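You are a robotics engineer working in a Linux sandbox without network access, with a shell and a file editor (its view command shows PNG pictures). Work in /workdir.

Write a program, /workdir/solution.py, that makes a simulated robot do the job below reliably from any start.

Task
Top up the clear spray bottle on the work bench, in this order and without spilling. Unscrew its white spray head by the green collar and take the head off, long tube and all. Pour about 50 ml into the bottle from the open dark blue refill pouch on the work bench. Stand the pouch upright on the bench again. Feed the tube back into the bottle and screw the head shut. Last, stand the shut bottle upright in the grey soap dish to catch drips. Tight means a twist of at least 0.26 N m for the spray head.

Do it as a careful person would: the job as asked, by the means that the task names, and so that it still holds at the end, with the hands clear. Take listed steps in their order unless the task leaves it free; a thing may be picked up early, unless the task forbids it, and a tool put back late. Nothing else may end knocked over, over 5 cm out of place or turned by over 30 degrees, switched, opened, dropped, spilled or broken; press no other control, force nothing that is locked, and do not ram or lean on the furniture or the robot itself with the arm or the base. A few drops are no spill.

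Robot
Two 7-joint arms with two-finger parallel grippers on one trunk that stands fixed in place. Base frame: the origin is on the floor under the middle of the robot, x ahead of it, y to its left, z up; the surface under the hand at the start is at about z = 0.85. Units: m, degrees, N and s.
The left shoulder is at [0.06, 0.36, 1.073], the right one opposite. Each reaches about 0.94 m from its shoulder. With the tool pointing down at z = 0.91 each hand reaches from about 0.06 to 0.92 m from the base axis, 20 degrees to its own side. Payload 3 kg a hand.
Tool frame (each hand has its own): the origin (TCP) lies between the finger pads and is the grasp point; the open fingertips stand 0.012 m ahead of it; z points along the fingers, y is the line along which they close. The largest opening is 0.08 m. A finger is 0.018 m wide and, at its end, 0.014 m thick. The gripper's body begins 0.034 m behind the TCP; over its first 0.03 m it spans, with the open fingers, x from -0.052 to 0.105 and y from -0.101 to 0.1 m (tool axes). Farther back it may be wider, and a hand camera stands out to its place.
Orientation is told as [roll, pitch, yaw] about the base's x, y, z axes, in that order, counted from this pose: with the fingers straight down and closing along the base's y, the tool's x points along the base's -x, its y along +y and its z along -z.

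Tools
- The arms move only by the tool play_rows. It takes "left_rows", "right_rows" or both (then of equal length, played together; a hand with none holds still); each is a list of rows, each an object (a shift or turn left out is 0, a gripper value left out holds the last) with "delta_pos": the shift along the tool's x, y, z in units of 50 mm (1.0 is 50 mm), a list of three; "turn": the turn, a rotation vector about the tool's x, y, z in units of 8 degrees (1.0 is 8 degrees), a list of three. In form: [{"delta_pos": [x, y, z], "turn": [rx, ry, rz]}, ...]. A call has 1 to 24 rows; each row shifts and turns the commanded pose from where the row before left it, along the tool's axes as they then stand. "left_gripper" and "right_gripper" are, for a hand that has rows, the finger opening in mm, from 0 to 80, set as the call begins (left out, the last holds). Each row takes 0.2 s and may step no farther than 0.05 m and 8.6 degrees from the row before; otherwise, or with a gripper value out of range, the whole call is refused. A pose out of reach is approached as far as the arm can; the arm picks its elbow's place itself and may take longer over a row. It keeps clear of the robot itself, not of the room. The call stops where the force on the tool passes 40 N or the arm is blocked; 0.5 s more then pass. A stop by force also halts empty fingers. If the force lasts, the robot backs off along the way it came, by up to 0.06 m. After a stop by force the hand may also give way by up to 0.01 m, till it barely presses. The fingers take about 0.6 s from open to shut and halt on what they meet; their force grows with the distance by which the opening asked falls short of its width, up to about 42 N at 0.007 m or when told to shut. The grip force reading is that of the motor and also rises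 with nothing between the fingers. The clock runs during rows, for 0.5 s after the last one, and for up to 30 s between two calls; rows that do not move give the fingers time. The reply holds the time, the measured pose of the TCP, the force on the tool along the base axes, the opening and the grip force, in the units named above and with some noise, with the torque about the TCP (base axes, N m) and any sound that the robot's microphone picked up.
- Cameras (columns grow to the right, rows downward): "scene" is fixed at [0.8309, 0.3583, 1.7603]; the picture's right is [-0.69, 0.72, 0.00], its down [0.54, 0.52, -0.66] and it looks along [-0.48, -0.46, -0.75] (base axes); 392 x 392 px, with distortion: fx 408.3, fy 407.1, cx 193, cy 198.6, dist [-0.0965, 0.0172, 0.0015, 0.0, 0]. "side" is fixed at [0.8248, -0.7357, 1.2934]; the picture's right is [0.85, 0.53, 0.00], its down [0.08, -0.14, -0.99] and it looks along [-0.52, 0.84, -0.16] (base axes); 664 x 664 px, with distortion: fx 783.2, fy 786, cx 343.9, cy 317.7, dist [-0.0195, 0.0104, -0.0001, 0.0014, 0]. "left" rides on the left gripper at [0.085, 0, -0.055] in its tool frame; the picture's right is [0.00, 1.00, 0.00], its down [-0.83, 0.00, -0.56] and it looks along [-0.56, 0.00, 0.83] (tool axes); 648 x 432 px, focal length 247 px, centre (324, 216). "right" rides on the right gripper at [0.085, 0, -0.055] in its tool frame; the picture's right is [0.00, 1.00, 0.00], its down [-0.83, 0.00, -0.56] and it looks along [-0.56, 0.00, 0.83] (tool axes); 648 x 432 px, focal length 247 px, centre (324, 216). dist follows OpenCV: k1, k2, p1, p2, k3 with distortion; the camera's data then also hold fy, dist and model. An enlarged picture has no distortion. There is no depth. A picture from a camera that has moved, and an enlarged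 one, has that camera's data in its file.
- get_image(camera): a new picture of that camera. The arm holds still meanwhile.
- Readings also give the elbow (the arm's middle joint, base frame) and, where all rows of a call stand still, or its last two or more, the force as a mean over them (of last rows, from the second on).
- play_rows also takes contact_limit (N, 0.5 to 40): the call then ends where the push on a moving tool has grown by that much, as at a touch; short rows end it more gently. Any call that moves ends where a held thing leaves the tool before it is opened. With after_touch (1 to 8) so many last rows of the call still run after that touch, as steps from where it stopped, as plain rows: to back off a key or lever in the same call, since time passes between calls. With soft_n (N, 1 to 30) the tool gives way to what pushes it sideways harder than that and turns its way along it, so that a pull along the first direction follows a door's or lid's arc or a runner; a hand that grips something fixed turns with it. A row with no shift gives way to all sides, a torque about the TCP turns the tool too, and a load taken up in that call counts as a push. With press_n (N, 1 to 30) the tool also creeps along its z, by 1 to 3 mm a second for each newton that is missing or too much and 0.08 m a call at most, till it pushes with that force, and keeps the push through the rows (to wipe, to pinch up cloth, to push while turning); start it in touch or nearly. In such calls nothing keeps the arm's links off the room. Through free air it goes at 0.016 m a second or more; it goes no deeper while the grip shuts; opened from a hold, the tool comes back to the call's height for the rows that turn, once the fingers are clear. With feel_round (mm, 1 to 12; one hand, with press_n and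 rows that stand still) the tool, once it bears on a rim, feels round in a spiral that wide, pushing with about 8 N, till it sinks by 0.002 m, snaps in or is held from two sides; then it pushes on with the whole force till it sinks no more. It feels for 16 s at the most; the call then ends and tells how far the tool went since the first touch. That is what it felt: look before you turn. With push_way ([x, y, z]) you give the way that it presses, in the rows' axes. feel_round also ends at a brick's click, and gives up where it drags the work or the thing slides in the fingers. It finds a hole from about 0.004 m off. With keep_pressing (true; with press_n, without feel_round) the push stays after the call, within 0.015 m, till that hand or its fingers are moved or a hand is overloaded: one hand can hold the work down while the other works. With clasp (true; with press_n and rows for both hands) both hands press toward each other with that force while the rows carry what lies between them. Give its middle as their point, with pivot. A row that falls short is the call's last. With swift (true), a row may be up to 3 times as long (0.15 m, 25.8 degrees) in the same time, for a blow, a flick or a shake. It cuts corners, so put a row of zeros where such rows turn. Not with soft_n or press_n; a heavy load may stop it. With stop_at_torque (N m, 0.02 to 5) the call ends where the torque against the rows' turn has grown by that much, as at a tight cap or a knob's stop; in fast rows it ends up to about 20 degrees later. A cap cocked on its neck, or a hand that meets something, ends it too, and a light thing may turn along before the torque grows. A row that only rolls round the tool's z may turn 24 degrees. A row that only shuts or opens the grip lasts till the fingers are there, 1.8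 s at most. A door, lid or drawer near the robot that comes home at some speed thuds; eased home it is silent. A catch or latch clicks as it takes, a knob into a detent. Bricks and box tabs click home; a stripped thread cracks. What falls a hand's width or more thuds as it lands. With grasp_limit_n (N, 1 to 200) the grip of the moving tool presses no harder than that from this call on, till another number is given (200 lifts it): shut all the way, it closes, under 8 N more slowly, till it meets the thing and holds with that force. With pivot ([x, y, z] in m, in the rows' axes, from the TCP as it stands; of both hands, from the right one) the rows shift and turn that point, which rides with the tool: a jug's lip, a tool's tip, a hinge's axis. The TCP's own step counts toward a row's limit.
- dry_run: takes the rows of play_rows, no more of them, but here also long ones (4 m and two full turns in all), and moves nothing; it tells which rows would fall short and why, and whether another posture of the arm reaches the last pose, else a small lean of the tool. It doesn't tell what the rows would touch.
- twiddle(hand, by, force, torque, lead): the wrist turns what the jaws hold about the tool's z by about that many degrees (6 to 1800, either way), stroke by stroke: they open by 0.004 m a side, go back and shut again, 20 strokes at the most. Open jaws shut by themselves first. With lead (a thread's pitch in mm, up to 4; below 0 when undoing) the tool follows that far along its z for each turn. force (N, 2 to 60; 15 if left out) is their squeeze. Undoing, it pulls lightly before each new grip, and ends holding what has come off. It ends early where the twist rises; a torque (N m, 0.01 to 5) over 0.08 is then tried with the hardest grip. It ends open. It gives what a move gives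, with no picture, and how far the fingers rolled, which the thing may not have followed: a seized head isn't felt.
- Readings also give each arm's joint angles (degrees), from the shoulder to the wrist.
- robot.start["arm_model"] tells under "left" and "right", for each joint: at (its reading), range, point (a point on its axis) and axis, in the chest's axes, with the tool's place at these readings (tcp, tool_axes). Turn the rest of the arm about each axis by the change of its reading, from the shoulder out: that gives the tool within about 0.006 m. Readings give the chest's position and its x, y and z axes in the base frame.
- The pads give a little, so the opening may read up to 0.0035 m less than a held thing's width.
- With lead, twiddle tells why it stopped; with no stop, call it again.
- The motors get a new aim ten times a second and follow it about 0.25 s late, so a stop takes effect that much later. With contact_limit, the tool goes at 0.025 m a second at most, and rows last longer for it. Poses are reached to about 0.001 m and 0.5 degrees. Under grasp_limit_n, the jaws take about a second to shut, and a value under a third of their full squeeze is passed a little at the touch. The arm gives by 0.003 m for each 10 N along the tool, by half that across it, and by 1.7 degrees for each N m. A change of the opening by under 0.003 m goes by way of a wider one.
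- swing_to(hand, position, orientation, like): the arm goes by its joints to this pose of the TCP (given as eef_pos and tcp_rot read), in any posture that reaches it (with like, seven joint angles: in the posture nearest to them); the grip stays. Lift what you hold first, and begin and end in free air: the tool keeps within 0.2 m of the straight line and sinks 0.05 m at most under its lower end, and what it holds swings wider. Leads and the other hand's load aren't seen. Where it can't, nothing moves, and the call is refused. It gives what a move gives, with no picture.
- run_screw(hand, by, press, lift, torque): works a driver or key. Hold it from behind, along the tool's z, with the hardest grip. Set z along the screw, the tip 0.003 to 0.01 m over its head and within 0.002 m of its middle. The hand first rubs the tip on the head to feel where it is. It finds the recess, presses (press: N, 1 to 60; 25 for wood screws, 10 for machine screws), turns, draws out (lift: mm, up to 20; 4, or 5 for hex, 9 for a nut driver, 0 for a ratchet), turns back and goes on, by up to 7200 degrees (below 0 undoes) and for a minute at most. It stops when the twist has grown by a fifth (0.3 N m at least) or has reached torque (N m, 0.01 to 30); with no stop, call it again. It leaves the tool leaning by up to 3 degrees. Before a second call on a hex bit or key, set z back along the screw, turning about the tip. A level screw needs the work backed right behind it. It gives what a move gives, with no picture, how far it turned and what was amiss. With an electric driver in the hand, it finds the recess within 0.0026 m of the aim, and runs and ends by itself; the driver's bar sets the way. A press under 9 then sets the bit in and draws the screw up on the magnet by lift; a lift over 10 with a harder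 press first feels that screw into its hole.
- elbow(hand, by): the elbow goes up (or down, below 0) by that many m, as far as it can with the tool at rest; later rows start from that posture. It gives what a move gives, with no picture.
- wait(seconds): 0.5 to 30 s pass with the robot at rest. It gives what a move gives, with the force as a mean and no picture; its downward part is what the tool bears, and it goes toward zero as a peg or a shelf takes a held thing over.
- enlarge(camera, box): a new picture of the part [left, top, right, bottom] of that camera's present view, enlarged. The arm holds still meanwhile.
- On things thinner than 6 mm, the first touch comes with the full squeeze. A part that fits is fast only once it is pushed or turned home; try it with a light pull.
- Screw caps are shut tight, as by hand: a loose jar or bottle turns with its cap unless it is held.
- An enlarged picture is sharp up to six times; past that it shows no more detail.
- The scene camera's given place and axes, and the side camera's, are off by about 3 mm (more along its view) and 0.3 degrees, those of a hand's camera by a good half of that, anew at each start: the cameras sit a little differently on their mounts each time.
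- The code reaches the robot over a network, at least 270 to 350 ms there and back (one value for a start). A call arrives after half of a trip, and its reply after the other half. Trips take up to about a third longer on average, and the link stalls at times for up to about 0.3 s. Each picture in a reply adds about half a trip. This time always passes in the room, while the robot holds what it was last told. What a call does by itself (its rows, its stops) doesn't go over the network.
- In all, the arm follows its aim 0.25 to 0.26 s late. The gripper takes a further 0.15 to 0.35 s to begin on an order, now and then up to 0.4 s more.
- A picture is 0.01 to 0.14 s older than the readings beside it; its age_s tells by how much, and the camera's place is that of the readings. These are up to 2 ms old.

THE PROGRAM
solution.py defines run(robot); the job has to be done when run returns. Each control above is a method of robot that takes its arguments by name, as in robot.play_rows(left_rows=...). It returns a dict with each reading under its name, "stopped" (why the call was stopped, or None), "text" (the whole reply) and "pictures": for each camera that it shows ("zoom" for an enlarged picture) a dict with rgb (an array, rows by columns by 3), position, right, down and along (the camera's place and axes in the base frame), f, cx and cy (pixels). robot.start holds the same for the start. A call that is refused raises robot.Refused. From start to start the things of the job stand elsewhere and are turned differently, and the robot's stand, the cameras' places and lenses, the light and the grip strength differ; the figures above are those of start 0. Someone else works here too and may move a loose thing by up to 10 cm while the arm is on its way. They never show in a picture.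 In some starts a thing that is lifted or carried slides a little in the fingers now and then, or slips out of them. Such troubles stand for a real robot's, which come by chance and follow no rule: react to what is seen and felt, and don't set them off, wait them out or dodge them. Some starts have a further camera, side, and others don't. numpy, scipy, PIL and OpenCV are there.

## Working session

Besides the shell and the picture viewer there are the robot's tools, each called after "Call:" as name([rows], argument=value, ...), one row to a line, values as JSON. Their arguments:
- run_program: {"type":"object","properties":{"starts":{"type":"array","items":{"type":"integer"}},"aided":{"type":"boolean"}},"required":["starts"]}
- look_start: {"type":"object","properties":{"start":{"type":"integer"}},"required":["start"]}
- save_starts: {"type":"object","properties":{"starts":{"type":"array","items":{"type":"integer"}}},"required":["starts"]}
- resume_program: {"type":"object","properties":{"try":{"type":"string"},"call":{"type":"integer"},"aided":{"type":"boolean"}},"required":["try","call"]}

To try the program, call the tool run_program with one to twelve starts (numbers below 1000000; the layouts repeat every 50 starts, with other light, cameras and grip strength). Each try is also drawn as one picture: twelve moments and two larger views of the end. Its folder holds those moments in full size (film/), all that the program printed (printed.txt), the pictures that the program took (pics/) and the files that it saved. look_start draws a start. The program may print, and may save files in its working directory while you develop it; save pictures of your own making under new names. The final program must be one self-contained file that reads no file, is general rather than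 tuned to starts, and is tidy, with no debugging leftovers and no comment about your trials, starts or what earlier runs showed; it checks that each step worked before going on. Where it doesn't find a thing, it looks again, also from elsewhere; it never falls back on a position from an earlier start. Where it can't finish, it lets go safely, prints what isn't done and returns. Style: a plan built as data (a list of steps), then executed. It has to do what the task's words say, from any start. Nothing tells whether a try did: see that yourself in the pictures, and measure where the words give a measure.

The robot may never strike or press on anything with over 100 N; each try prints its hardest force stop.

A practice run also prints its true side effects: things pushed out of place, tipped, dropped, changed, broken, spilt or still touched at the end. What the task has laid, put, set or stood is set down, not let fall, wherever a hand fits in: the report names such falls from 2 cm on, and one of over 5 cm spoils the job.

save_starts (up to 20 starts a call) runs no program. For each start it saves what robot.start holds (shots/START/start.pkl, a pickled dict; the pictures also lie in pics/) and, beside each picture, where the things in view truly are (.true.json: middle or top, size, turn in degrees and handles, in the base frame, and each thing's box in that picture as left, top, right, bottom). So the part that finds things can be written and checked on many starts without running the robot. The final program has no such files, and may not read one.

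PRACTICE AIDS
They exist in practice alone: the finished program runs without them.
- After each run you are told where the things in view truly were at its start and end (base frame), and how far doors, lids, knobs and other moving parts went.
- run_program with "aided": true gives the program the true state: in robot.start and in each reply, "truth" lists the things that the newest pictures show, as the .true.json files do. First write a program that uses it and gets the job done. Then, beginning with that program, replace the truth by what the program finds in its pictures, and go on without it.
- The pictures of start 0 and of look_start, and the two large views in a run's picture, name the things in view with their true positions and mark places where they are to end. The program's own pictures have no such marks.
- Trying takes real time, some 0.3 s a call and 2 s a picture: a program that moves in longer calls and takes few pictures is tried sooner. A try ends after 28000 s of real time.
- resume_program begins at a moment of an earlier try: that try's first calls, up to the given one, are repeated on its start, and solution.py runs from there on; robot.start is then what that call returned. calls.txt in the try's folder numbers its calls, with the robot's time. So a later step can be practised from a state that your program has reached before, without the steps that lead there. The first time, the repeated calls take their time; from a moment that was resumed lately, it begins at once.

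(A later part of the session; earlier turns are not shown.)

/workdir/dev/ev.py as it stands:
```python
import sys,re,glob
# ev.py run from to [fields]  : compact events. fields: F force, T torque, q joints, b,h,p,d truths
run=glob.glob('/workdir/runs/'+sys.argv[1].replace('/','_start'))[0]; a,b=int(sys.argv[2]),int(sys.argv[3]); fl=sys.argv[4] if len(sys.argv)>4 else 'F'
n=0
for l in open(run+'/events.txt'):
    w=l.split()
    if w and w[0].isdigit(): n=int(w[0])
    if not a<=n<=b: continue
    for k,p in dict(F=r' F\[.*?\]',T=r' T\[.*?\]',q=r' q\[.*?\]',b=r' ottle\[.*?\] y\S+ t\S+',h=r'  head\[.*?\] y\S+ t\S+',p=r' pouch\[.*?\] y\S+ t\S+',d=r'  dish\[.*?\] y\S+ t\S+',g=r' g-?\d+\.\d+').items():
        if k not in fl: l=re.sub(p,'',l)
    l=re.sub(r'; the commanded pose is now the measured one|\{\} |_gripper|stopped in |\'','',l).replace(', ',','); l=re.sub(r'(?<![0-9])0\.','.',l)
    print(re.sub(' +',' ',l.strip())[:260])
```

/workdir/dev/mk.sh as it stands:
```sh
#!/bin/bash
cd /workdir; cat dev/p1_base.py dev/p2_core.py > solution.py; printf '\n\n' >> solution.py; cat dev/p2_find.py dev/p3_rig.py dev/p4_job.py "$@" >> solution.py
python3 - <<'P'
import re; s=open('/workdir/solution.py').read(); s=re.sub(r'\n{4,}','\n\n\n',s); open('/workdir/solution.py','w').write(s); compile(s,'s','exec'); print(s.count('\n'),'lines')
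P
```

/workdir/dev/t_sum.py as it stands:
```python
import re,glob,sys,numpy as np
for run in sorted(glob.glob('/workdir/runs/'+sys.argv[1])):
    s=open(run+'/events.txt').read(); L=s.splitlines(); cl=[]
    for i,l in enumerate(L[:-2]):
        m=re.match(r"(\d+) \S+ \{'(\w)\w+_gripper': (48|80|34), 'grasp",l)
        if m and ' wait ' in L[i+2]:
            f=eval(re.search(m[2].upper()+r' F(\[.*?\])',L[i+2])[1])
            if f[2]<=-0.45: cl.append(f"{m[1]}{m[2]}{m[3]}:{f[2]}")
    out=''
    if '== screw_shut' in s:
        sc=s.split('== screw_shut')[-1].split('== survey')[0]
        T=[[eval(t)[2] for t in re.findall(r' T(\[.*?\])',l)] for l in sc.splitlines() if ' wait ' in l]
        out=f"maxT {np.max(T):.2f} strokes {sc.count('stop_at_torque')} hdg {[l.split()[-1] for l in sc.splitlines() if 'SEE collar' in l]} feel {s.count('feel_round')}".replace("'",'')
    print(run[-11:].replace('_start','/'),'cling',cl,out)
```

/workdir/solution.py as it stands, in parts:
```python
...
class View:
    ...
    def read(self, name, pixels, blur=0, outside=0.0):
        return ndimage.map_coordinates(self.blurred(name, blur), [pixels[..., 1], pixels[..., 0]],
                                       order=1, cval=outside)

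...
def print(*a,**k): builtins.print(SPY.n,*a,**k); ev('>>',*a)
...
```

```bash
cd /workdir; python3 dev/ev.py 035/1316 190 199 p | cut -c1-160; grep "==" runs/035_start1316/events.txt | tr '\n' ' '; python3 dev/ev.py 035/1316 298 392 h | cut -c1-130 | grep -v " R \["; python3 dev/t_sum.py '035*'
```

```text
194 wait L R
== take_pouch 196
197 427.1 R [.5271,-.416,1.2505] w.0799 | pouch[.56,-.42,.975] y80.0 t0
SEE pouch [2] [.5594,-.4189,78.4413,.0] .42 err [-.6,1.1] -2
>> Setback: the pouch is not seen where it was expected.
199 432.3 {right: 80} R [.3601,-.3603,1.4207] w.0799 | pouch[.56,-.42,.975] y80.0 t0
== take_pouch 196 == hold_head_aside 205 == park_pouch 205 == sight_neck 205 == take_pouch 209 == pour 217 == stand_pouch 277 == park_pouch 287 == regain_head 287 == feed_tube 287 == seat_collar 327 == screw_shut 343 == survey 457 == into_dish 465 == clear_hands 525 299 639.3 L [.5625,.0482,1.3447] w.0325 | head[.546,.071,1.258] y-26.0 t25
SEE neck [43,44] [.5698,.0471,709.7727,.0] .29 err [.8,-.9] 79
SEE tip [43,44] [.5371,-.0028,709.7727,.278] .11 NONE err [-31.9,-50.8] 79
304 647.1 L [.5613,.0487,1.345] w.0325 | head[.555,.058,1.255] y-28.0 t14
SEE neck [45,46] [.5698,.0471,709.7727,.0] .29 err [.8,-.9] 79
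SEE tip [45,46] [.5426,.0784,709.7727,.278] .29 err [-26.4,30.4] 79
309 655.0 L [.5635,.0484,1.3463] w.0325 | head[.566,.044,1.255] y-28.0 t4
SEE neck [47,48] [.5698,.0473,709.7727,.0] .29 err [.8,-.7] 79
SEE tip [47,48] [.5658,.0464,709.7727,.278] .47 err [-3.2,-1.6] 79
314 665.4 {contact_limit: 2} L [.5655,.0499,1.2854] w.0325 | head[.568,.045,1.194] y-28.0 t4
315 668.3 L [.5702,.0462,1.1993] w.0325 | head[.573,.041,1.108] y-28.0 t4
320 678.9 {left: 0,grasp_limit_n: 12} L [.5698,.0463,1.1994] w.0328 | head[.573,.041,1.108] y-28.0 t4
321 682.9 L [.5701,.0469,1.1997] w.0329 | head[.568,.05,1.105] y-28.0 t9
322 686.9 L [.5703,.0477,1.1995] w.0329 | head[.568,.046,1.103] y-29.0 t6
325 wait L R
327 696.9 L [.5697,.0455,1.1391] w.0329 | head[.567,.044,1.042] y-29.0 t6
== seat_collar 327
SEE neck [49,50] [.5701,.0468,709.7727,.0] .25 err [.1,-1.2] 79
SEE held [49,50] [.574,.0384,.0,.0443] .37 err [7.0,-5.6] 29
337 718.0 L [.5659,.0527,1.1233] w.0329 | head[.563,.052,1.027] y-29.0 t6
338 720.1 {contact_limit: 2.5} L [.5666,.0542,1.1176] w.0329 STOP row 6 (left hand): the force on the tool changed by as much as w
339 725.1 {press_n: 4,feel_round: 4,push_way: [-.9999999999999998,-2.220446049250313e-16,2.7755575615628914e-17]} L [.5654,.0534,1
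340 726.5 {left: 48,grasp_limit_n: 200} L [.5654,.0533,1.1021] w.0478 | head[.569,.047,1.004] y-29.0 t0
341 728.0 L [.5653,.0534,1.1049] w.0478 | head[.57,.047,1.004] y-29.0 t0
342 wait L R
343 731.4 L [.5194,.1192,1.1006] w.0478 | head[.57,.047,1.003] y-29.0 t0
== screw_shut 343
345 735.7 L [.5249,.1112,1.0822] w.0478 | head[.569,.048,1.004] y-59.0 t0
SEE collar [51] [.5675,.0503,679.9727,.004] .52 err [-1.5,2.3] 19
347 739.0 {left: 48} L [.5665,.0492,1.0821] w.0478 | head[.569,.048,1.004] y-59.0 t0
348 740.7 {left: 0,grasp_limit_n: 200} L [.567,.0497,1.0834] w.0323 | head[.569,.048,1.004] y-58.0 t1
350 wait L R
351 wait L R
352 751.4 {left: 48,grasp_limit_n: 200} L [.5698,.053,1.0824] w.0482 | head[.571,.049,1.002] y-139.0 t0
353 752.9 L [.5674,.0504,1.0862] w.0482 | head[.571,.049,1.002] y-139.0 t0
354 wait L R
355 756.3 L [.6242,.1071,1.0835] w.0482 | head[.571,.049,1.002] y-139.0 t0
357 760.6 L [.5581,.1295,1.0818] w.0482 | head[.571,.048,1.002] y-146.0 t0
SEE collar [52] [.5707,.0496,592.4727,.003] .51 err [-.3,1.6] 18
359 764.2 {left: 48} L [.5716,.0497,1.0832] w.0478 | head[.571,.047,1.002] y-143.0 t0
360 766.3 {left: 0,grasp_limit_n: 200} L [.5709,.0491,1.0832] w.0325 | head[.571,.048,1.002] y-141.0 t0
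362 wait L R
363 wait L R
365 wait L R
366 wait L R
368 wait L R
369 wait L R
371 wait L R
372 wait L R
374 wait L R
375 wait L R
377 wait L R
378 wait L R
380 wait L R
381 wait L R
383 wait L R
384 wait L R
385 805.5 {left: 48,grasp_limit_n: 200} L [.5709,.049,1.0828] w.0481 | head[.57,.048,1.002] y167.0 t1
386 806.9 L [.5705,.0488,1.0862] w.0481 | head[.57,.048,1.002] y167.0 t1
387 wait L R
388 810.3 L [.6272,.1049,1.0829] w.0481 | head[.57,.048,1.002] y167.0 t1
392 wait L R
5/1316 cling [] maxT 0.42 strokes 5 hdg [19, 18, 13, 13, 14, 11, 11] feel 1
```

```bash
cd /workdir; dev/mk.sh dev/shim.py
```

```text
1460 lines
```

Call:
run_program(starts=[1416,1402,1407,1409,1413,1418,1420,1424,1425,1433,1437,1439], aided=true)

```text
start 1416: the program ran to its end; ended at 792 s after 403 calls; force stops 0; side effects: none; picture: runs/036_start1416/film.png
truly, at the start (base frame, m): spray bottle middle [0.626, -0.05, 0.969], turned -90.0 degrees; open refill pouch middle [0.578, -0.176, 0.975], turned 163.0 degrees; bench top top [0.835, -0.17, 0.85], turned -90.0 degrees; soap dish middle [0.669, 0.145, 0.862], turned -8.0 degrees; spray nozzle middle [0.626, -0.098, 1.12], turned to 90.0 degrees (shut 0.0, open 90.0); trigger middle [0.626, -0.084, 1.088], turned to -0.0 degrees (shut 0.0, open 19.0); spray head middle [0.626, -0.051, 0.999], turned -90.0 degrees
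truly, at the end (base frame, m): spray bottle middle [0.669, 0.144, 0.978], turned -7.0 degrees; open refill pouch middle [0.563, -0.416, 0.975], turned 81.0 degrees; bench top top [0.835, -0.17, 0.85], turned -90.0 degrees; soap dish middle [0.669, 0.145, 0.862], turned -8.0 degrees
truly, parts that move: spray nozzle turns from 0 (shut) to 90 (open) degrees: 90 at the start, 90 to 90 on the way, 90 at the end; trigger turns from 0 (shut) to 19 (open) degrees: -0 at the start, -0 to -0 on the way, -0 at the end; utility room light switch turns from -7 (shut) to 7 (open) degrees: 7 at the start, 7 to 7 on the way, 7 at the end; bathroom light switch turns from -7 (shut) to 7 (open) degrees: 7 at the start, 7 to 7 on the way, 7 at the end; middle bench drawer slides from 0 (shut) to 340 (open) mm: 0 at the start, 0 to 0 on the way, 0 at the end; left bench drawer slides from 0 (shut) to 340 (open) mm: 0 at the start, 0 to 0 on the way, 0 at the end; right bench drawer slides from 0 (shut) to 340 (open) mm: 0 at the start, 0 to 0 on the way, 0 at the end
403 Done: poured about 50 ml.

start 1402: the program ran to its end; ended at 763 s after 385 calls; force stops 0; side effects: none; picture: runs/036_start1402/film.png
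truly, at the start (base frame, m): spray bottle middle [0.48, 0.004, 0.969], turned -90.0 degrees; open refill pouch middle [0.434, -0.334, 0.975], turned -132.0 degrees; bench top top [0.635, -0.07, 0.85], turned -90.0 degrees; soap dish middle [0.694, -0.021, 0.862], turned 116.0 degrees; spray head middle [0.48, 0.004, 0.999], turned -90.0 degrees; spray nozzle middle [0.48, -0.044, 1.12], turned to 90.0 degrees (shut 0.0, open 90.0); trigger middle [0.48, -0.029, 1.088], turned to -0.0 degrees (shut 0.0, open 19.0)
truly, at the end (base frame, m): spray bottle middle [0.696, -0.022, 0.978], turned -48.0 degrees; open refill pouch middle [0.401, -0.417, 0.975], turned 81.0 degrees; bench top top [0.635, -0.07, 0.85], turned -90.0 degrees; soap dish middle [0.694, -0.021, 0.862], turned 116.0 degrees
truly, parts that move: spray nozzle turns from 0 (shut) to 90 (open) degrees: 90 at the start, 90 to 90 on the way, 90 at the end; trigger turns from 0 (shut) to 19 (open) degrees: -0 at the start, -0 to -0 on the way, -0 at the end; right bench drawer slides from 0 (shut) to 340 (open) mm: 0 at the start, 0 to 0 on the way, 0 at the end; middle bench drawer slides from 0 (shut) to 340 (open) mm: 0 at the start, 0 to 0 on the way, 0 at the end
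385 Done: poured about 51 ml.

start 1407: the program ran to its end; ended at 802 s after 401 calls; force stops 0; side effects: none; picture: runs/036_start1407/film.png
truly, at the start (base frame, m): spray bottle middle [0.48, 0.153, 0.969], turned -90.0 degrees; open refill pouch middle [0.689, 0.02, 0.975], turned 163.0 degrees; bench top top [0.635, -0.02, 0.85], turned -90.0 degrees; soap dish middle [0.623, 0.217, 0.862], turned 97.0 degrees; spray nozzle middle [0.48, 0.105, 1.12], turned to 90.0 degrees (shut 0.0, open 90.0); spray head middle [0.48, 0.153, 0.999], turned -90.0 degrees; trigger middle [0.48, 0.12, 1.088], turned to -0.0 degrees (shut 0.0, open 19.0)
truly, at the end (base frame, m): spray bottle middle [0.625, 0.22, 0.978], turned -73.0 degrees; open refill pouch middle [0.402, -0.415, 0.975], turned 80.0 degrees; bench top top [0.635, -0.02, 0.85], turned -90.0 degrees; soap dish middle [0.623, 0.217, 0.862], turned 97.0 degrees; spray head middle [0.625, 0.22, 1.009], turned -82.0 degrees; spray nozzle middle [0.632, 0.173, 1.129], turned to 90.0 degrees (shut 0.0, open 90.0)
truly, parts that move: spray nozzle turns from 0 (shut) to 90 (open) degrees: 90 at the start, 90 to 90 on the way, 90 at the end; trigger turns from 0 (shut) to 19 (open) degrees: -0 at the start, -0 to -0 on the way, -0 at the end; shower gel bottle flip lid turns from 0 (shut) to 150 (open) degrees: -0 at the start, -0 to -0 on the way, -0 at the end; middle bench drawer slides from 0 (shut) to 340 (open) mm: 0 at the start, 0 to 0 on the way, 0 at the end; right bench drawer slides from 0 (shut) to 340 (open) mm: 0 at the start, 0 to 0 on the way, 0 at the end; soap dispenser pump slides from 0 (shut) to 13 (open) mm: -0 at the start, -0 to -0 on the way,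 -0 at the end; left bench drawer slides from 0 (shut) to 340 (open) mm: 0 at the start, 0 to 0 on the way, 0 at the end
401 Done: poured about 50 ml.

start 1409: the program ran to its end; ended at 786 s after 401 calls; force stops 0; side effects: none; picture: runs/036_start1409/film.png
truly, at the start (base frame, m): spray bottle middle [0.409, 0.15, 0.969], turned -90.0 degrees; open refill pouch middle [0.345, -0.146, 0.975], turned 81.0 degrees; bench top top [0.635, 0.03, 0.85], turned -90.0 degrees; soap dish middle [0.51, 0.009, 0.862], turned 86.0 degrees; spray nozzle middle [0.409, 0.102, 1.12], turned to 90.0 degrees (shut 0.0, open 90.0); spray head middle [0.409, 0.149, 0.999], turned -90.0 degrees; trigger middle [0.409, 0.116, 1.088], turned to -0.0 degrees (shut 0.0, open 19.0)
truly, at the end (base frame, m): spray bottle middle [0.512, 0.012, 0.978], turned -73.0 degrees; open refill pouch middle [0.391, -0.327, 0.975], turned 81.0 degrees; bench top top [0.635, 0.03, 0.85], turned -90.0 degrees; soap dish middle [0.51, 0.009, 0.862], turned 86.0 degrees
truly, parts that move: spray nozzle turns from 0 (shut) to 90 (open) degrees: 90 at the start, 90 to 90 on the way, 90 at the end; trigger turns from 0 (shut) to 19 (open) degrees: -0 at the start, -0 to -0 on the way, -0 at the end; middle bench drawer slides from 0 (shut) to 340 (open) mm: 0 at the start, 0 to 0 on the way, 0 at the end; right bench drawer slides from 0 (shut) to 340 (open) mm: 0 at the start, 0 to 0 on the way, 0 at the end
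401 Done: poured about 49 ml.

start 1413: the program ran to its end; ended at 805 s after 400 calls; force stops 0; side effects: none; picture: runs/036_start1413/film.png
truly, at the start (base frame, m): spray bottle middle [0.43, 0.086, 0.969], turned -90.0 degrees; open refill pouch middle [0.358, -0.127, 0.975], turned -78.0 degrees; bench top top [0.585, 0.03, 0.85], turned -90.0 degrees; soap dish middle [0.597, 0.266, 0.862], turned -109.0 degrees; spray nozzle middle [0.43, 0.038, 1.12], turned to 90.0 degrees (shut 0.0, open 90.0); trigger middle [0.43, 0.053, 1.088], turned to -0.0 degrees (shut 0.0, open 19.0); spray head middle [0.43, 0.086, 0.999], turned -90.0 degrees
truly, at the end (base frame, m): spray bottle middle [0.597, 0.265, 0.978], turned -101.0 degrees; open refill pouch middle [0.392, -0.413, 0.975], turned 80.0 degrees; bench top top [0.585, 0.03, 0.85], turned -90.0 degrees; soap dish middle [0.597, 0.266, 0.862], turned -109.0 degrees; spray head middle [0.597, 0.264, 1.009], turned -100.0 degrees; spray nozzle middle [0.589, 0.217, 1.129], turned to 90.0 degrees (shut 0.0, open 90.0); trigger middle [0.592, 0.232, 1.098], turned to -0.0 degrees (shut 0.0, open 19.0)
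truly, parts that move: spray nozzle turns from 0 (shut) to 90 (open) degrees: 90 at the start, 90 to 90 on the way, 90 at the end; trigger turns from 0 (shut) to 19 (open) degrees: -0 at the start, -0 to -0 on the way, -0 at the end; middle bench drawer slides from 0 (shut) to 340 (open) mm: 0 at the start, 0 to 0 on the way, 0 at the end; right bench drawer slides from 0 (shut) to 340 (open) mm: 0 at the start, 0 to 0 on the way, 0 at the end; soap dispenser pump slides from 0 (shut) to 13 (open) mm: -0 at the start, -0 to -0 on the way, -0 at the end
400 Done: poured about 51 ml.

start 1418: the program ran to its end; ended at 822 s after 408 calls; force stops 0; side effects: none; picture: runs/036_start1418/film.png
truly, at the start (base frame, m): spray bottle middle [0.43, 0.061, 0.969], turned -90.0 degrees; open refill pouch middle [0.364, -0.114, 0.975], turned 14.0 degrees; bench top top [0.585, -0.02, 0.85], turned -90.0 degrees; soap dish middle [0.844, 0.099, 0.862], turned 176.0 degrees; spray head middle [0.43, 0.061, 0.999], turned -90.0 degrees; spray nozzle middle [0.43, 0.013, 1.12], turned to 90.0 degrees (shut 0.0, open 90.0); trigger middle [0.43, 0.028, 1.088], turned to -0.0 degrees (shut 0.0, open 19.0); junior shampoo bottle middle [0.87, 0.17, 1.439], turned -80.0 degrees; clay mask jar middle [0.87, -0.19, 1.367], turned -80.0 degrees; lid middle [0.87, -0.19, 1.39], turned -80.0 degrees; shower gel bottle middle [0.87, 0.06, 1.43], turned -98.0 degrees; soda crystals tub middle [0.87, 0.33, 1.405], turned -89.0 degrees; shower gel bottle flip lid middle [0.87, 0.06, 1.522], turned to -0.0 degrees (shut 0.0, open 150.0)
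truly, at the end (base frame, m): spray bottle middle [0.847, 0.098, 0.978], turned 9.0 degrees; open refill pouch middle [0.404, -0.413, 0.975], turned 81.0 degrees; bench top top [0.585, -0.02, 0.85], turned -90.0 degrees; soap dish middle [0.844, 0.099, 0.862], turned 176.0 degrees
truly, parts that move: spray nozzle turns from 0 (shut) to 90 (open) degrees: 90 at the start, 90 to 90 on the way, 90 at the end; trigger turns from 0 (shut) to 19 (open) degrees: -0 at the start, -0 to -0 on the way, -0 at the end; shower gel bottle flip lid turns from 0 (shut) to 150 (open) degrees: -0 at the start, -0 to -0 on the way, -0 at the end; middle bench drawer slides from 0 (shut) to 340 (open) mm: 0 at the start, 0 to 0 on the way, 0 at the end
408 Done: poured about 50 ml.

start 1420: the program ran to its end; ended at 763 s after 396 calls; force stops 0; side effects: none; picture: runs/036_start1420/film.png
truly, at the start (base frame, m): spray bottle middle [0.486, 0.1, 0.969], turned -90.0 degrees; open refill pouch middle [0.6, -0.08, 0.975], turned 63.0 degrees; bench top top [0.585, -0.02, 0.85], turned -90.0 degrees; soap dish middle [0.695, 0.1, 0.862], turned 168.0 degrees; spray head middle [0.486, 0.1, 0.999], turned -90.0 degrees; spray nozzle middle [0.486, 0.052, 1.12], turned to 90.0 degrees (shut 0.0, open 90.0); trigger middle [0.486, 0.067, 1.088], turned to -0.0 degrees (shut 0.0, open 19.0); soda crystals tub middle [0.87, 0.33, 1.405], turned -89.0 degrees; junior shampoo bottle middle [0.87, 0.17, 1.439], turned -80.0 degrees; lid middle [0.87, -0.19, 1.39], turned -80.0 degrees; clay mask jar middle [0.87, -0.19, 1.367], turned -80.0 degrees; mouthwash bottle middle [0.87, -0.06, 1.448], turned -89.0 degrees; fabric softener middle [0.87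, 0.5, 1.473], turned -98.0 degrees
truly, at the end (base frame, m): spray bottle middle [0.698, 0.106, 0.978], turned -8.0 degrees; open refill pouch middle [0.4, -0.417, 0.975], turned 79.0 degrees; bench top top [0.585, -0.02, 0.85], turned -90.0 degrees; soap dish middle [0.695, 0.1, 0.862], turned 168.0 degrees
truly, parts that move: spray nozzle turns from 0 (shut) to 90 (open) degrees: 90 at the start, 90 to 90 on the way, 90 at the end; trigger turns from 0 (shut) to 19 (open) degrees: -0 at the start, -0 to -0 on the way, -0 at the end; middle bench drawer slides from 0 (shut) to 340 (open) mm: 0 at the start, 0 to 0 on the way, 0 at the end; right bench drawer slides from 0 (shut) to 340 (open) mm: 0 at the start, 0 to 0 on the way, 0 at the end; junior shampoo bottle flip lid turns from 0 (shut) to 150 (open) degrees: -0 at the start, -0 to -0 on the way, -0 at the end; shower gel bottle flip lid turns from 0 (shut) to 150 (open) degrees: -0 at the start, -0 to -0 on the way, -0 at the end
396 Done: poured about 50 ml.

start 1424: the program ran to its end; ended at 782 s after 391 calls; force stops 0; side effects: none; picture: runs/036_start1424/film.png
truly, at the start (base frame, m): spray bottle middle [0.371, 0.1, 0.969], turned -90.0 degrees; open refill pouch middle [0.308, -0.294, 0.975], turned 47.0 degrees; bench top top [0.585, -0.02, 0.85], turned -90.0 degrees; soap dish middle [0.58, 0.011, 0.862], turned -26.0 degrees; spray head middle [0.371, 0.1, 0.999], turned -90.0 degrees; spray nozzle middle [0.371, 0.052, 1.12], turned to 90.0 degrees (shut 0.0, open 90.0); trigger middle [0.371, 0.067, 1.088], turned to -0.0 degrees (shut 0.0, open 19.0); measuring jug middle [0.581, -0.27, 0.922], turned -120.0 degrees
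truly, at the end (base frame, m): spray bottle middle [0.582, 0.012, 0.978], turned -16.0 degrees; open refill pouch middle [0.342, -0.414, 0.975], turned 80.0 degrees; bench top top [0.585, -0.02, 0.85], turned -90.0 degrees; soap dish middle [0.58, 0.011, 0.862], turned -26.0 degrees
truly, parts that move: spray nozzle turns from 0 (shut) to 90 (open) degrees: 90 at the start, 90 to 90 on the way, 90 at the end; trigger turns from 0 (shut) to 19 (open) degrees: -0 at the start, -0 to -0 on the way, -0 at the end; right bench drawer slides from 0 (shut) to 340 (open) mm: 0 at the start, 0 to 0 on the way, 0 at the end; middle bench drawer slides from 0 (shut) to 340 (open) mm: 0 at the start, 0 to 0 on the way, 0 at the end
391 Done: poured about 51 ml.

start 1425: the program ran to its end; ended at 805 s after 400 calls; force stops 0; side effects: none; picture: runs/036_start1425/film.png
truly, at the start (base frame, m): spray bottle middle [0.359, 0.05, 0.969], turned -90.0 degrees; open refill pouch middle [0.521, -0.036, 0.975], turned -55.0 degrees; bench top top [0.585, -0.07, 0.85], turned -90.0 degrees; soap dish middle [0.377, 0.211, 0.862], turned -41.0 degrees; spray nozzle middle [0.359, 0.002, 1.12], turned to 90.0 degrees (shut 0.0, open 90.0); spray head middle [0.359, 0.05, 0.999], turned -90.0 degrees; trigger middle [0.359, 0.017, 1.088], turned to -0.0 degrees (shut 0.0, open 19.0); soda crystals tub middle [0.87, 0.28, 1.405], turned -89.0 degrees; lid middle [0.87, 0.28, 1.466], turned -89.0 degrees; fabric softener middle [0.87, 0.45, 1.473], turned -98.0 degrees; junior shampoo bottle middle [0.87, 0.12, 1.439], turned -80.0 degrees
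truly, at the end (base frame, m): spray bottle middle [0.38, 0.21, 0.978], turned -34.0 degrees; open refill pouch middle [0.361, -0.414, 0.975], turned 80.0 degrees; bench top top [0.585, -0.07, 0.85], turned -90.0 degrees; soap dish middle [0.377, 0.211, 0.862], turned -41.0 degrees; spray head middle [0.38, 0.21, 1.009], turned -37.0 degrees; spray nozzle middle [0.418, 0.181, 1.129], turned to 90.0 degrees (shut 0.0, open 90.0); trigger middle [0.407, 0.19, 1.098], turned to -0.0 degrees (shut 0.0, open 19.0)
truly, parts that move: spray nozzle turns from 0 (shut) to 90 (open) degrees: 90 at the start, 90 to 90 on the way, 90 at the end; trigger turns from 0 (shut) to 19 (open) degrees: -0 at the start, -0 to -0 on the way, -0 at the end; middle bench drawer slides from 0 (shut) to 340 (open) mm: 0 at the start, 0 to 0 on the way, 0 at the end; right bench drawer slides from 0 (shut) to 340 (open) mm: 0 at the start, 0 to 0 on the way, 0 at the end; left bench drawer slides from 0 (shut) to 340 (open) mm: 0 at the start, 0 to 0 on the way, 0 at the end
16 Setback: a move of the right hand was stopped: stopped in row 16 (right hand): the held thing left the tool; the commanded pose is now the measured one.
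400 Done: poured about 50 ml.

start 1433: the program ran to its end; ended at 775 s after 403 calls; force stops 0; side effects: none; picture: runs/036_start1433/film.png
truly, at the start (base frame, m): spray bottle middle [0.48, 0.025, 0.969], turned -90.0 degrees; open refill pouch middle [0.415, -0.126, 0.975], turned 101.0 degrees; bench top top [0.635, -0.02, 0.85], turned -90.0 degrees; soap dish middle [0.72, 0.03, 0.862], turned -74.0 degrees; spray nozzle middle [0.48, -0.023, 1.12], turned to 90.0 degrees (shut 0.0, open 90.0); trigger middle [0.48, -0.008, 1.088], turned to -0.0 degrees (shut 0.0, open 19.0); spray head middle [0.48, 0.025, 0.999], turned -90.0 degrees
truly, at the end (base frame, m): spray bottle middle [0.718, 0.03, 0.978], turned -64.0 degrees; open refill pouch middle [0.402, -0.416, 0.975], turned 80.0 degrees; bench top top [0.635, -0.02, 0.85], turned -90.0 degrees; soap dish middle [0.72, 0.03, 0.862], turned -74.0 degrees
truly, parts that move: spray nozzle turns from 0 (shut) to 90 (open) degrees: 90 at the start, 90 to 90 on the way, 90 at the end; trigger turns from 0 (shut) to 19 (open) degrees: -0 at the start, -0 to -0 on the way, -0 at the end; middle bench drawer slides from 0 (shut) to 340 (open) mm: 0 at the start, 0 to 0 on the way, 0 at the end; right bench drawer slides from 0 (shut) to 340 (open) mm: 0 at the start, 0 to 0 on the way, 0 at the end; junior shampoo bottle flip lid turns from 0 (shut) to 150 (open) degrees: -0 at the start, -0 to -0 on the way, -0 at the end; shower gel bottle flip lid turns from 0 (shut) to 150 (open) degrees: -0 at the start, -0 to -0 on the way, -0 at the end
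403 Done: poured about 50 ml.

start 1437: the program ran to its end; ended at 789 s after 396 calls; force stops 0; side effects: none; picture: runs/036_start1437/film.png
truly, at the start (base frame, m): spray bottle middle [0.36, 0.1, 0.969], turned -90.0 degrees; open refill pouch middle [0.531, 0.011, 0.975], turned 41.0 degrees; bench top top [0.585, -0.02, 0.85], turned -90.0 degrees; soap dish middle [0.437, 0.359, 0.862], turned -36.0 degrees; spray nozzle middle [0.36, 0.052, 1.12], turned to 90.0 degrees (shut 0.0, open 90.0); spray head middle [0.36, 0.1, 0.999], turned -90.0 degrees; trigger middle [0.36, 0.067, 1.088], turned to -0.0 degrees (shut 0.0, open 19.0)
truly, at the end (base frame, m): spray bottle middle [0.436, 0.358, 0.978], turned -28.0 degrees; open refill pouch middle [0.352, -0.382, 0.975], turned 80.0 degrees; bench top top [0.585, -0.02, 0.85], turned -90.0 degrees; soap dish middle [0.437, 0.359, 0.862], turned -36.0 degrees; spray head middle [0.437, 0.358, 1.009], turned -29.0 degrees; spray nozzle middle [0.478, 0.334, 1.129], turned to 90.0 degrees (shut 0.0, open 90.0); trigger middle [0.466, 0.341, 1.098], turned to -0.0 degrees (shut 0.0, open 19.0)
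truly, parts that move: spray nozzle turns from 0 (shut) to 90 (open) degrees: 90 at the start, 90 to 90 on the way, 90 at the end; trigger turns from 0 (shut) to 19 (open) degrees: -0 at the start, -0 to -0 on the way, -0 at the end; middle bench drawer slides from 0 (shut) to 340 (open) mm: 0 at the start, 0 to 0 on the way, 0 at the end; right bench drawer slides from 0 (shut) to 340 (open) mm: 0 at the start, 0 to 0 on the way, 0 at the end; left bench drawer slides from 0 (shut) to 340 (open) mm: 0 at the start, 0 to 0 on the way, 0 at the end
396 Done: poured about 50 ml.

start 1439: the program ran to its end; ended at 838 s after 436 calls; force stops 0; side effects: none; picture: runs/036_start1439/film.png
truly, at the start (base frame, m): spray bottle middle [0.43, -0.042, 0.969], turned -90.0 degrees; open refill pouch middle [0.27, -0.221, 0.975], turned -35.0 degrees; bench top top [0.585, -0.07, 0.85], turned -90.0 degrees; soap dish middle [0.625, -0.122, 0.862], turned 18.0 degrees; spray head middle [0.43, -0.043, 0.999], turned -90.0 degrees; spray nozzle middle [0.43, -0.09, 1.12], turned to 90.0 degrees (shut 0.0, open 90.0); trigger middle [0.43, -0.076, 1.088], turned to -0.0 degrees (shut 0.0, open 19.0); measuring jug middle [0.64, -0.413, 0.922], turned -120.0 degrees; soda crystals tub middle [0.87, 0.28, 1.405], turned -89.0 degrees; mouthwash bottle middle [0.87, -0.11, 1.448], turned -89.0 degrees
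truly, at the end (base frame, m): spray bottle middle [0.628, -0.126, 0.978], turned -14.0 degrees; open refill pouch middle [0.402, -0.411, 0.975], turned 80.0 degrees; bench top top [0.585, -0.07, 0.85], turned -90.0 degrees; soap dish middle [0.625, -0.122, 0.862], turned 18.0 degrees
truly, parts that move: spray nozzle turns from 0 (shut) to 90 (open) degrees: 90 at the start, 90 to 90 on the way, 90 at the end; trigger turns from 0 (shut) to 19 (open) degrees: -0 at the start, -0 to -0 on the way, -0 at the end; middle bench drawer slides from 0 (shut) to 340 (open) mm: 0 at the start, 0 to 0 on the way, 0 at the end; right bench drawer slides from 0 (shut) to 340 (open) mm: 0 at the start, 0 to 0 on the way, 0 at the end; left bench drawer slides from 0 (shut) to 340 (open) mm: 0 at the start, 0 to 0 on the way, 0 at the end
436 Done: poured about 51 ml.
```

```bash
cd /workdir; python3 dev/t_sum.py '036*' | cut -c1-150; python3 dev/slides.py '036*'; python3 dev/ev.py 036/1425 13 20 pF | cut -c1-200; dev/mk.sh; python3 -m pyflakes solution.py 2>&1 | head; awk 'length>120' solution.py | wc -l; grep -nEi "truth|pickle|open\(|debug|trial|start [0-9]|TODO|print\(" solution.py; python3 - <<'P'
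import re,ast
s=open('/workdir/solution.py').read(); t=ast.parse(s)
names=[n.name for n in ast.walk(t) if isinstance(n,(ast.FunctionDef,ast.ClassDef))]+[x.id for n in t.body if isinstance(n,ast.Assign) for tg in n.targets for x in ast.walk(tg) if isinstance(x,ast.Name)]
print('unused',[n for n in names if len(re.findall(r'\b'+n+r'\b',s))<2])
P
sed -n '/^def unscrew/,/^def hold_head_aside/p' solution.py; cat dev/weigh.py | head -30
```

```text
6/1402 cling [] maxT 0.49 strokes 5 hdg [2, 1, 1, -3, -5, -5] feel 0
6/1407 cling ['85r48:-0.46'] maxT 0.46 strokes 5 hdg [7, 6, 6, 7, 5, 5] feel 0
6/1409 cling [] maxT 0.50 strokes 5 hdg [9, 8, 8, 7, 5, 2] feel 0
6/1413 cling [] maxT 0.46 strokes 5 hdg [-4, -7, -6, -9, -9, -9] feel 1
6/1416 cling [] maxT 0.46 strokes 5 hdg [4, 3, 3, 2, 2, 2] feel 0
6/1418 cling [] maxT 0.46 strokes 5 hdg [15, 8, 8, 6, 3, 4] feel 0
6/1420 cling [] maxT 0.44 strokes 5 hdg [-1, -6, -5, -6, -7, -7] feel 0
6/1424 cling [] maxT 0.42 strokes 5 hdg [3, 3, 3, -2, -2, -3] feel 0
6/1425 cling [] maxT 0.45 strokes 5 hdg [-2, -3, -2, -3, -3, -2] feel 0
6/1433 cling [] maxT 0.45 strokes 5 hdg [-1, -2, -2, -3, -4, -4] feel 1
6/1437 cling [] maxT 0.45 strokes 5 hdg [0, 0, -1, -1, 2, 1] feel 1
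6/1439 cling [] maxT 0.49 strokes 5 hdg [-6, -6, -5, -6, -6, -6] feel 0
6_start1402: 
6_start1407: 
6_start1409: 
6_start1413: 
6_start1416: 
6_start1418: 
6_start1420: 
6_start1424: 
6_start1425: 15R:pouch slid 26 t0; 16R:ottle slid 255 t0; 
6_start1433: 
6_start1437: 
6_start1439: 
13 30.9 {right: 34} R [.5219,-.0363,1.0843] F[-.2,-.7,.5] w.034 | pouch[.521,-.036,.975] y-55.0 t0
14 32.7 {right: 0,grasp_limit_n: 200} R [.5212,-.0355,1.0845] F[-.4,.0,.8] w.0017 | pouch[.521,-.036,.975] y-55.0 t0
15 34.6 R [.5222,-.0356,1.1141] F[-.8,-.8,-1.2] w.0012 | pouch[.523,-.036,.979] y-55.0 t0
16 38.7 R [.4074,-.3078,1.1156] F[.2,-.7,-.2] w.0 STOP row 16 (right hand): the held thing left the tool | pouch[.419,-.285,.975] y-54.0 t0
>> Setback: a move of the right hand was stopped: row 16 (right hand): the held thing left the tool.
17 40.4 {right: 34,grasp_limit_n: 200} R [.4082,-.3063,1.116] F[.1,-.1,-.3] w.034 | pouch[.419,-.285,.975] y-54.0 t0
18 41.8 R [.4075,-.3073,1.1176] F[.3,.8,.0] w.034 | pouch[.419,-.285,.975] y-54.0 t0
19 wait L F[.05,-.2,.06] R F[-.09,.13,.02]
20 45.1 R [.4089,-.3067,1.195] F[.0,.2,-.3] w.034 | pouch[.419,-.285,.975] y-54.0 t0
1395 lines
python3.13: No module named pyflakes
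0
1381:            print(f"Setback: {setback}.")
1389:            print("Not done:", "; ".join(name for name, _ in PLAN[number:]))
1393:                print(f"The hands stay where they are: {setback}.")
1395:    print(f"Done: poured about {job.poured:.0f} ml.")
unused []
def unscrew(job):
    """Undo the collar stroke by stroke. One that was loosened before is first run into its thread."""
    hold_bottle(job, "right")
    loosened = job.undone
    if loosened:
        begin_stroke(job, -1)
        twist(job, -1, stop_at_torque=SNUG_TORQUE)
        release(job, job.turner)
    for _ in range(11):
        begin_stroke(job, 1)
        job.undone = True
        stopped = twist(job, 1, stop_at_torque=JAM_TORQUE)
        if stopped:
            raise Setback(f"the collar does not turn: {stopped}")
        may_be_free = loosened or job.bottle[3] > 0.95 * THREAD_LENGTH
        if job.turner == "left" and may_be_free and head_comes_up(job):
            return
        release(job, job.turner)
    raise Setback("the spray head does not come loose")


def hold_head_aside(job):
def weigh(job):
    w=[]
    for _ in range(6):
        job.rig.state=SPY.wait(seconds=2); w.append(job.rig.state['right_mean force'][2])
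    return np.mean(w)
_lift,_sd=lift,set_down; W=[0]
def lift(job,*a):
    _lift(job,*a)
    if job.seat is not None: W[0]=weigh(job)
def set_down(job,*a,**k):
    if job.seat is not None: print('[by weight %.1f]'%((weigh(job)-W[0])/0.00981),end=' ')
    _sd(job,*a,**k)
```

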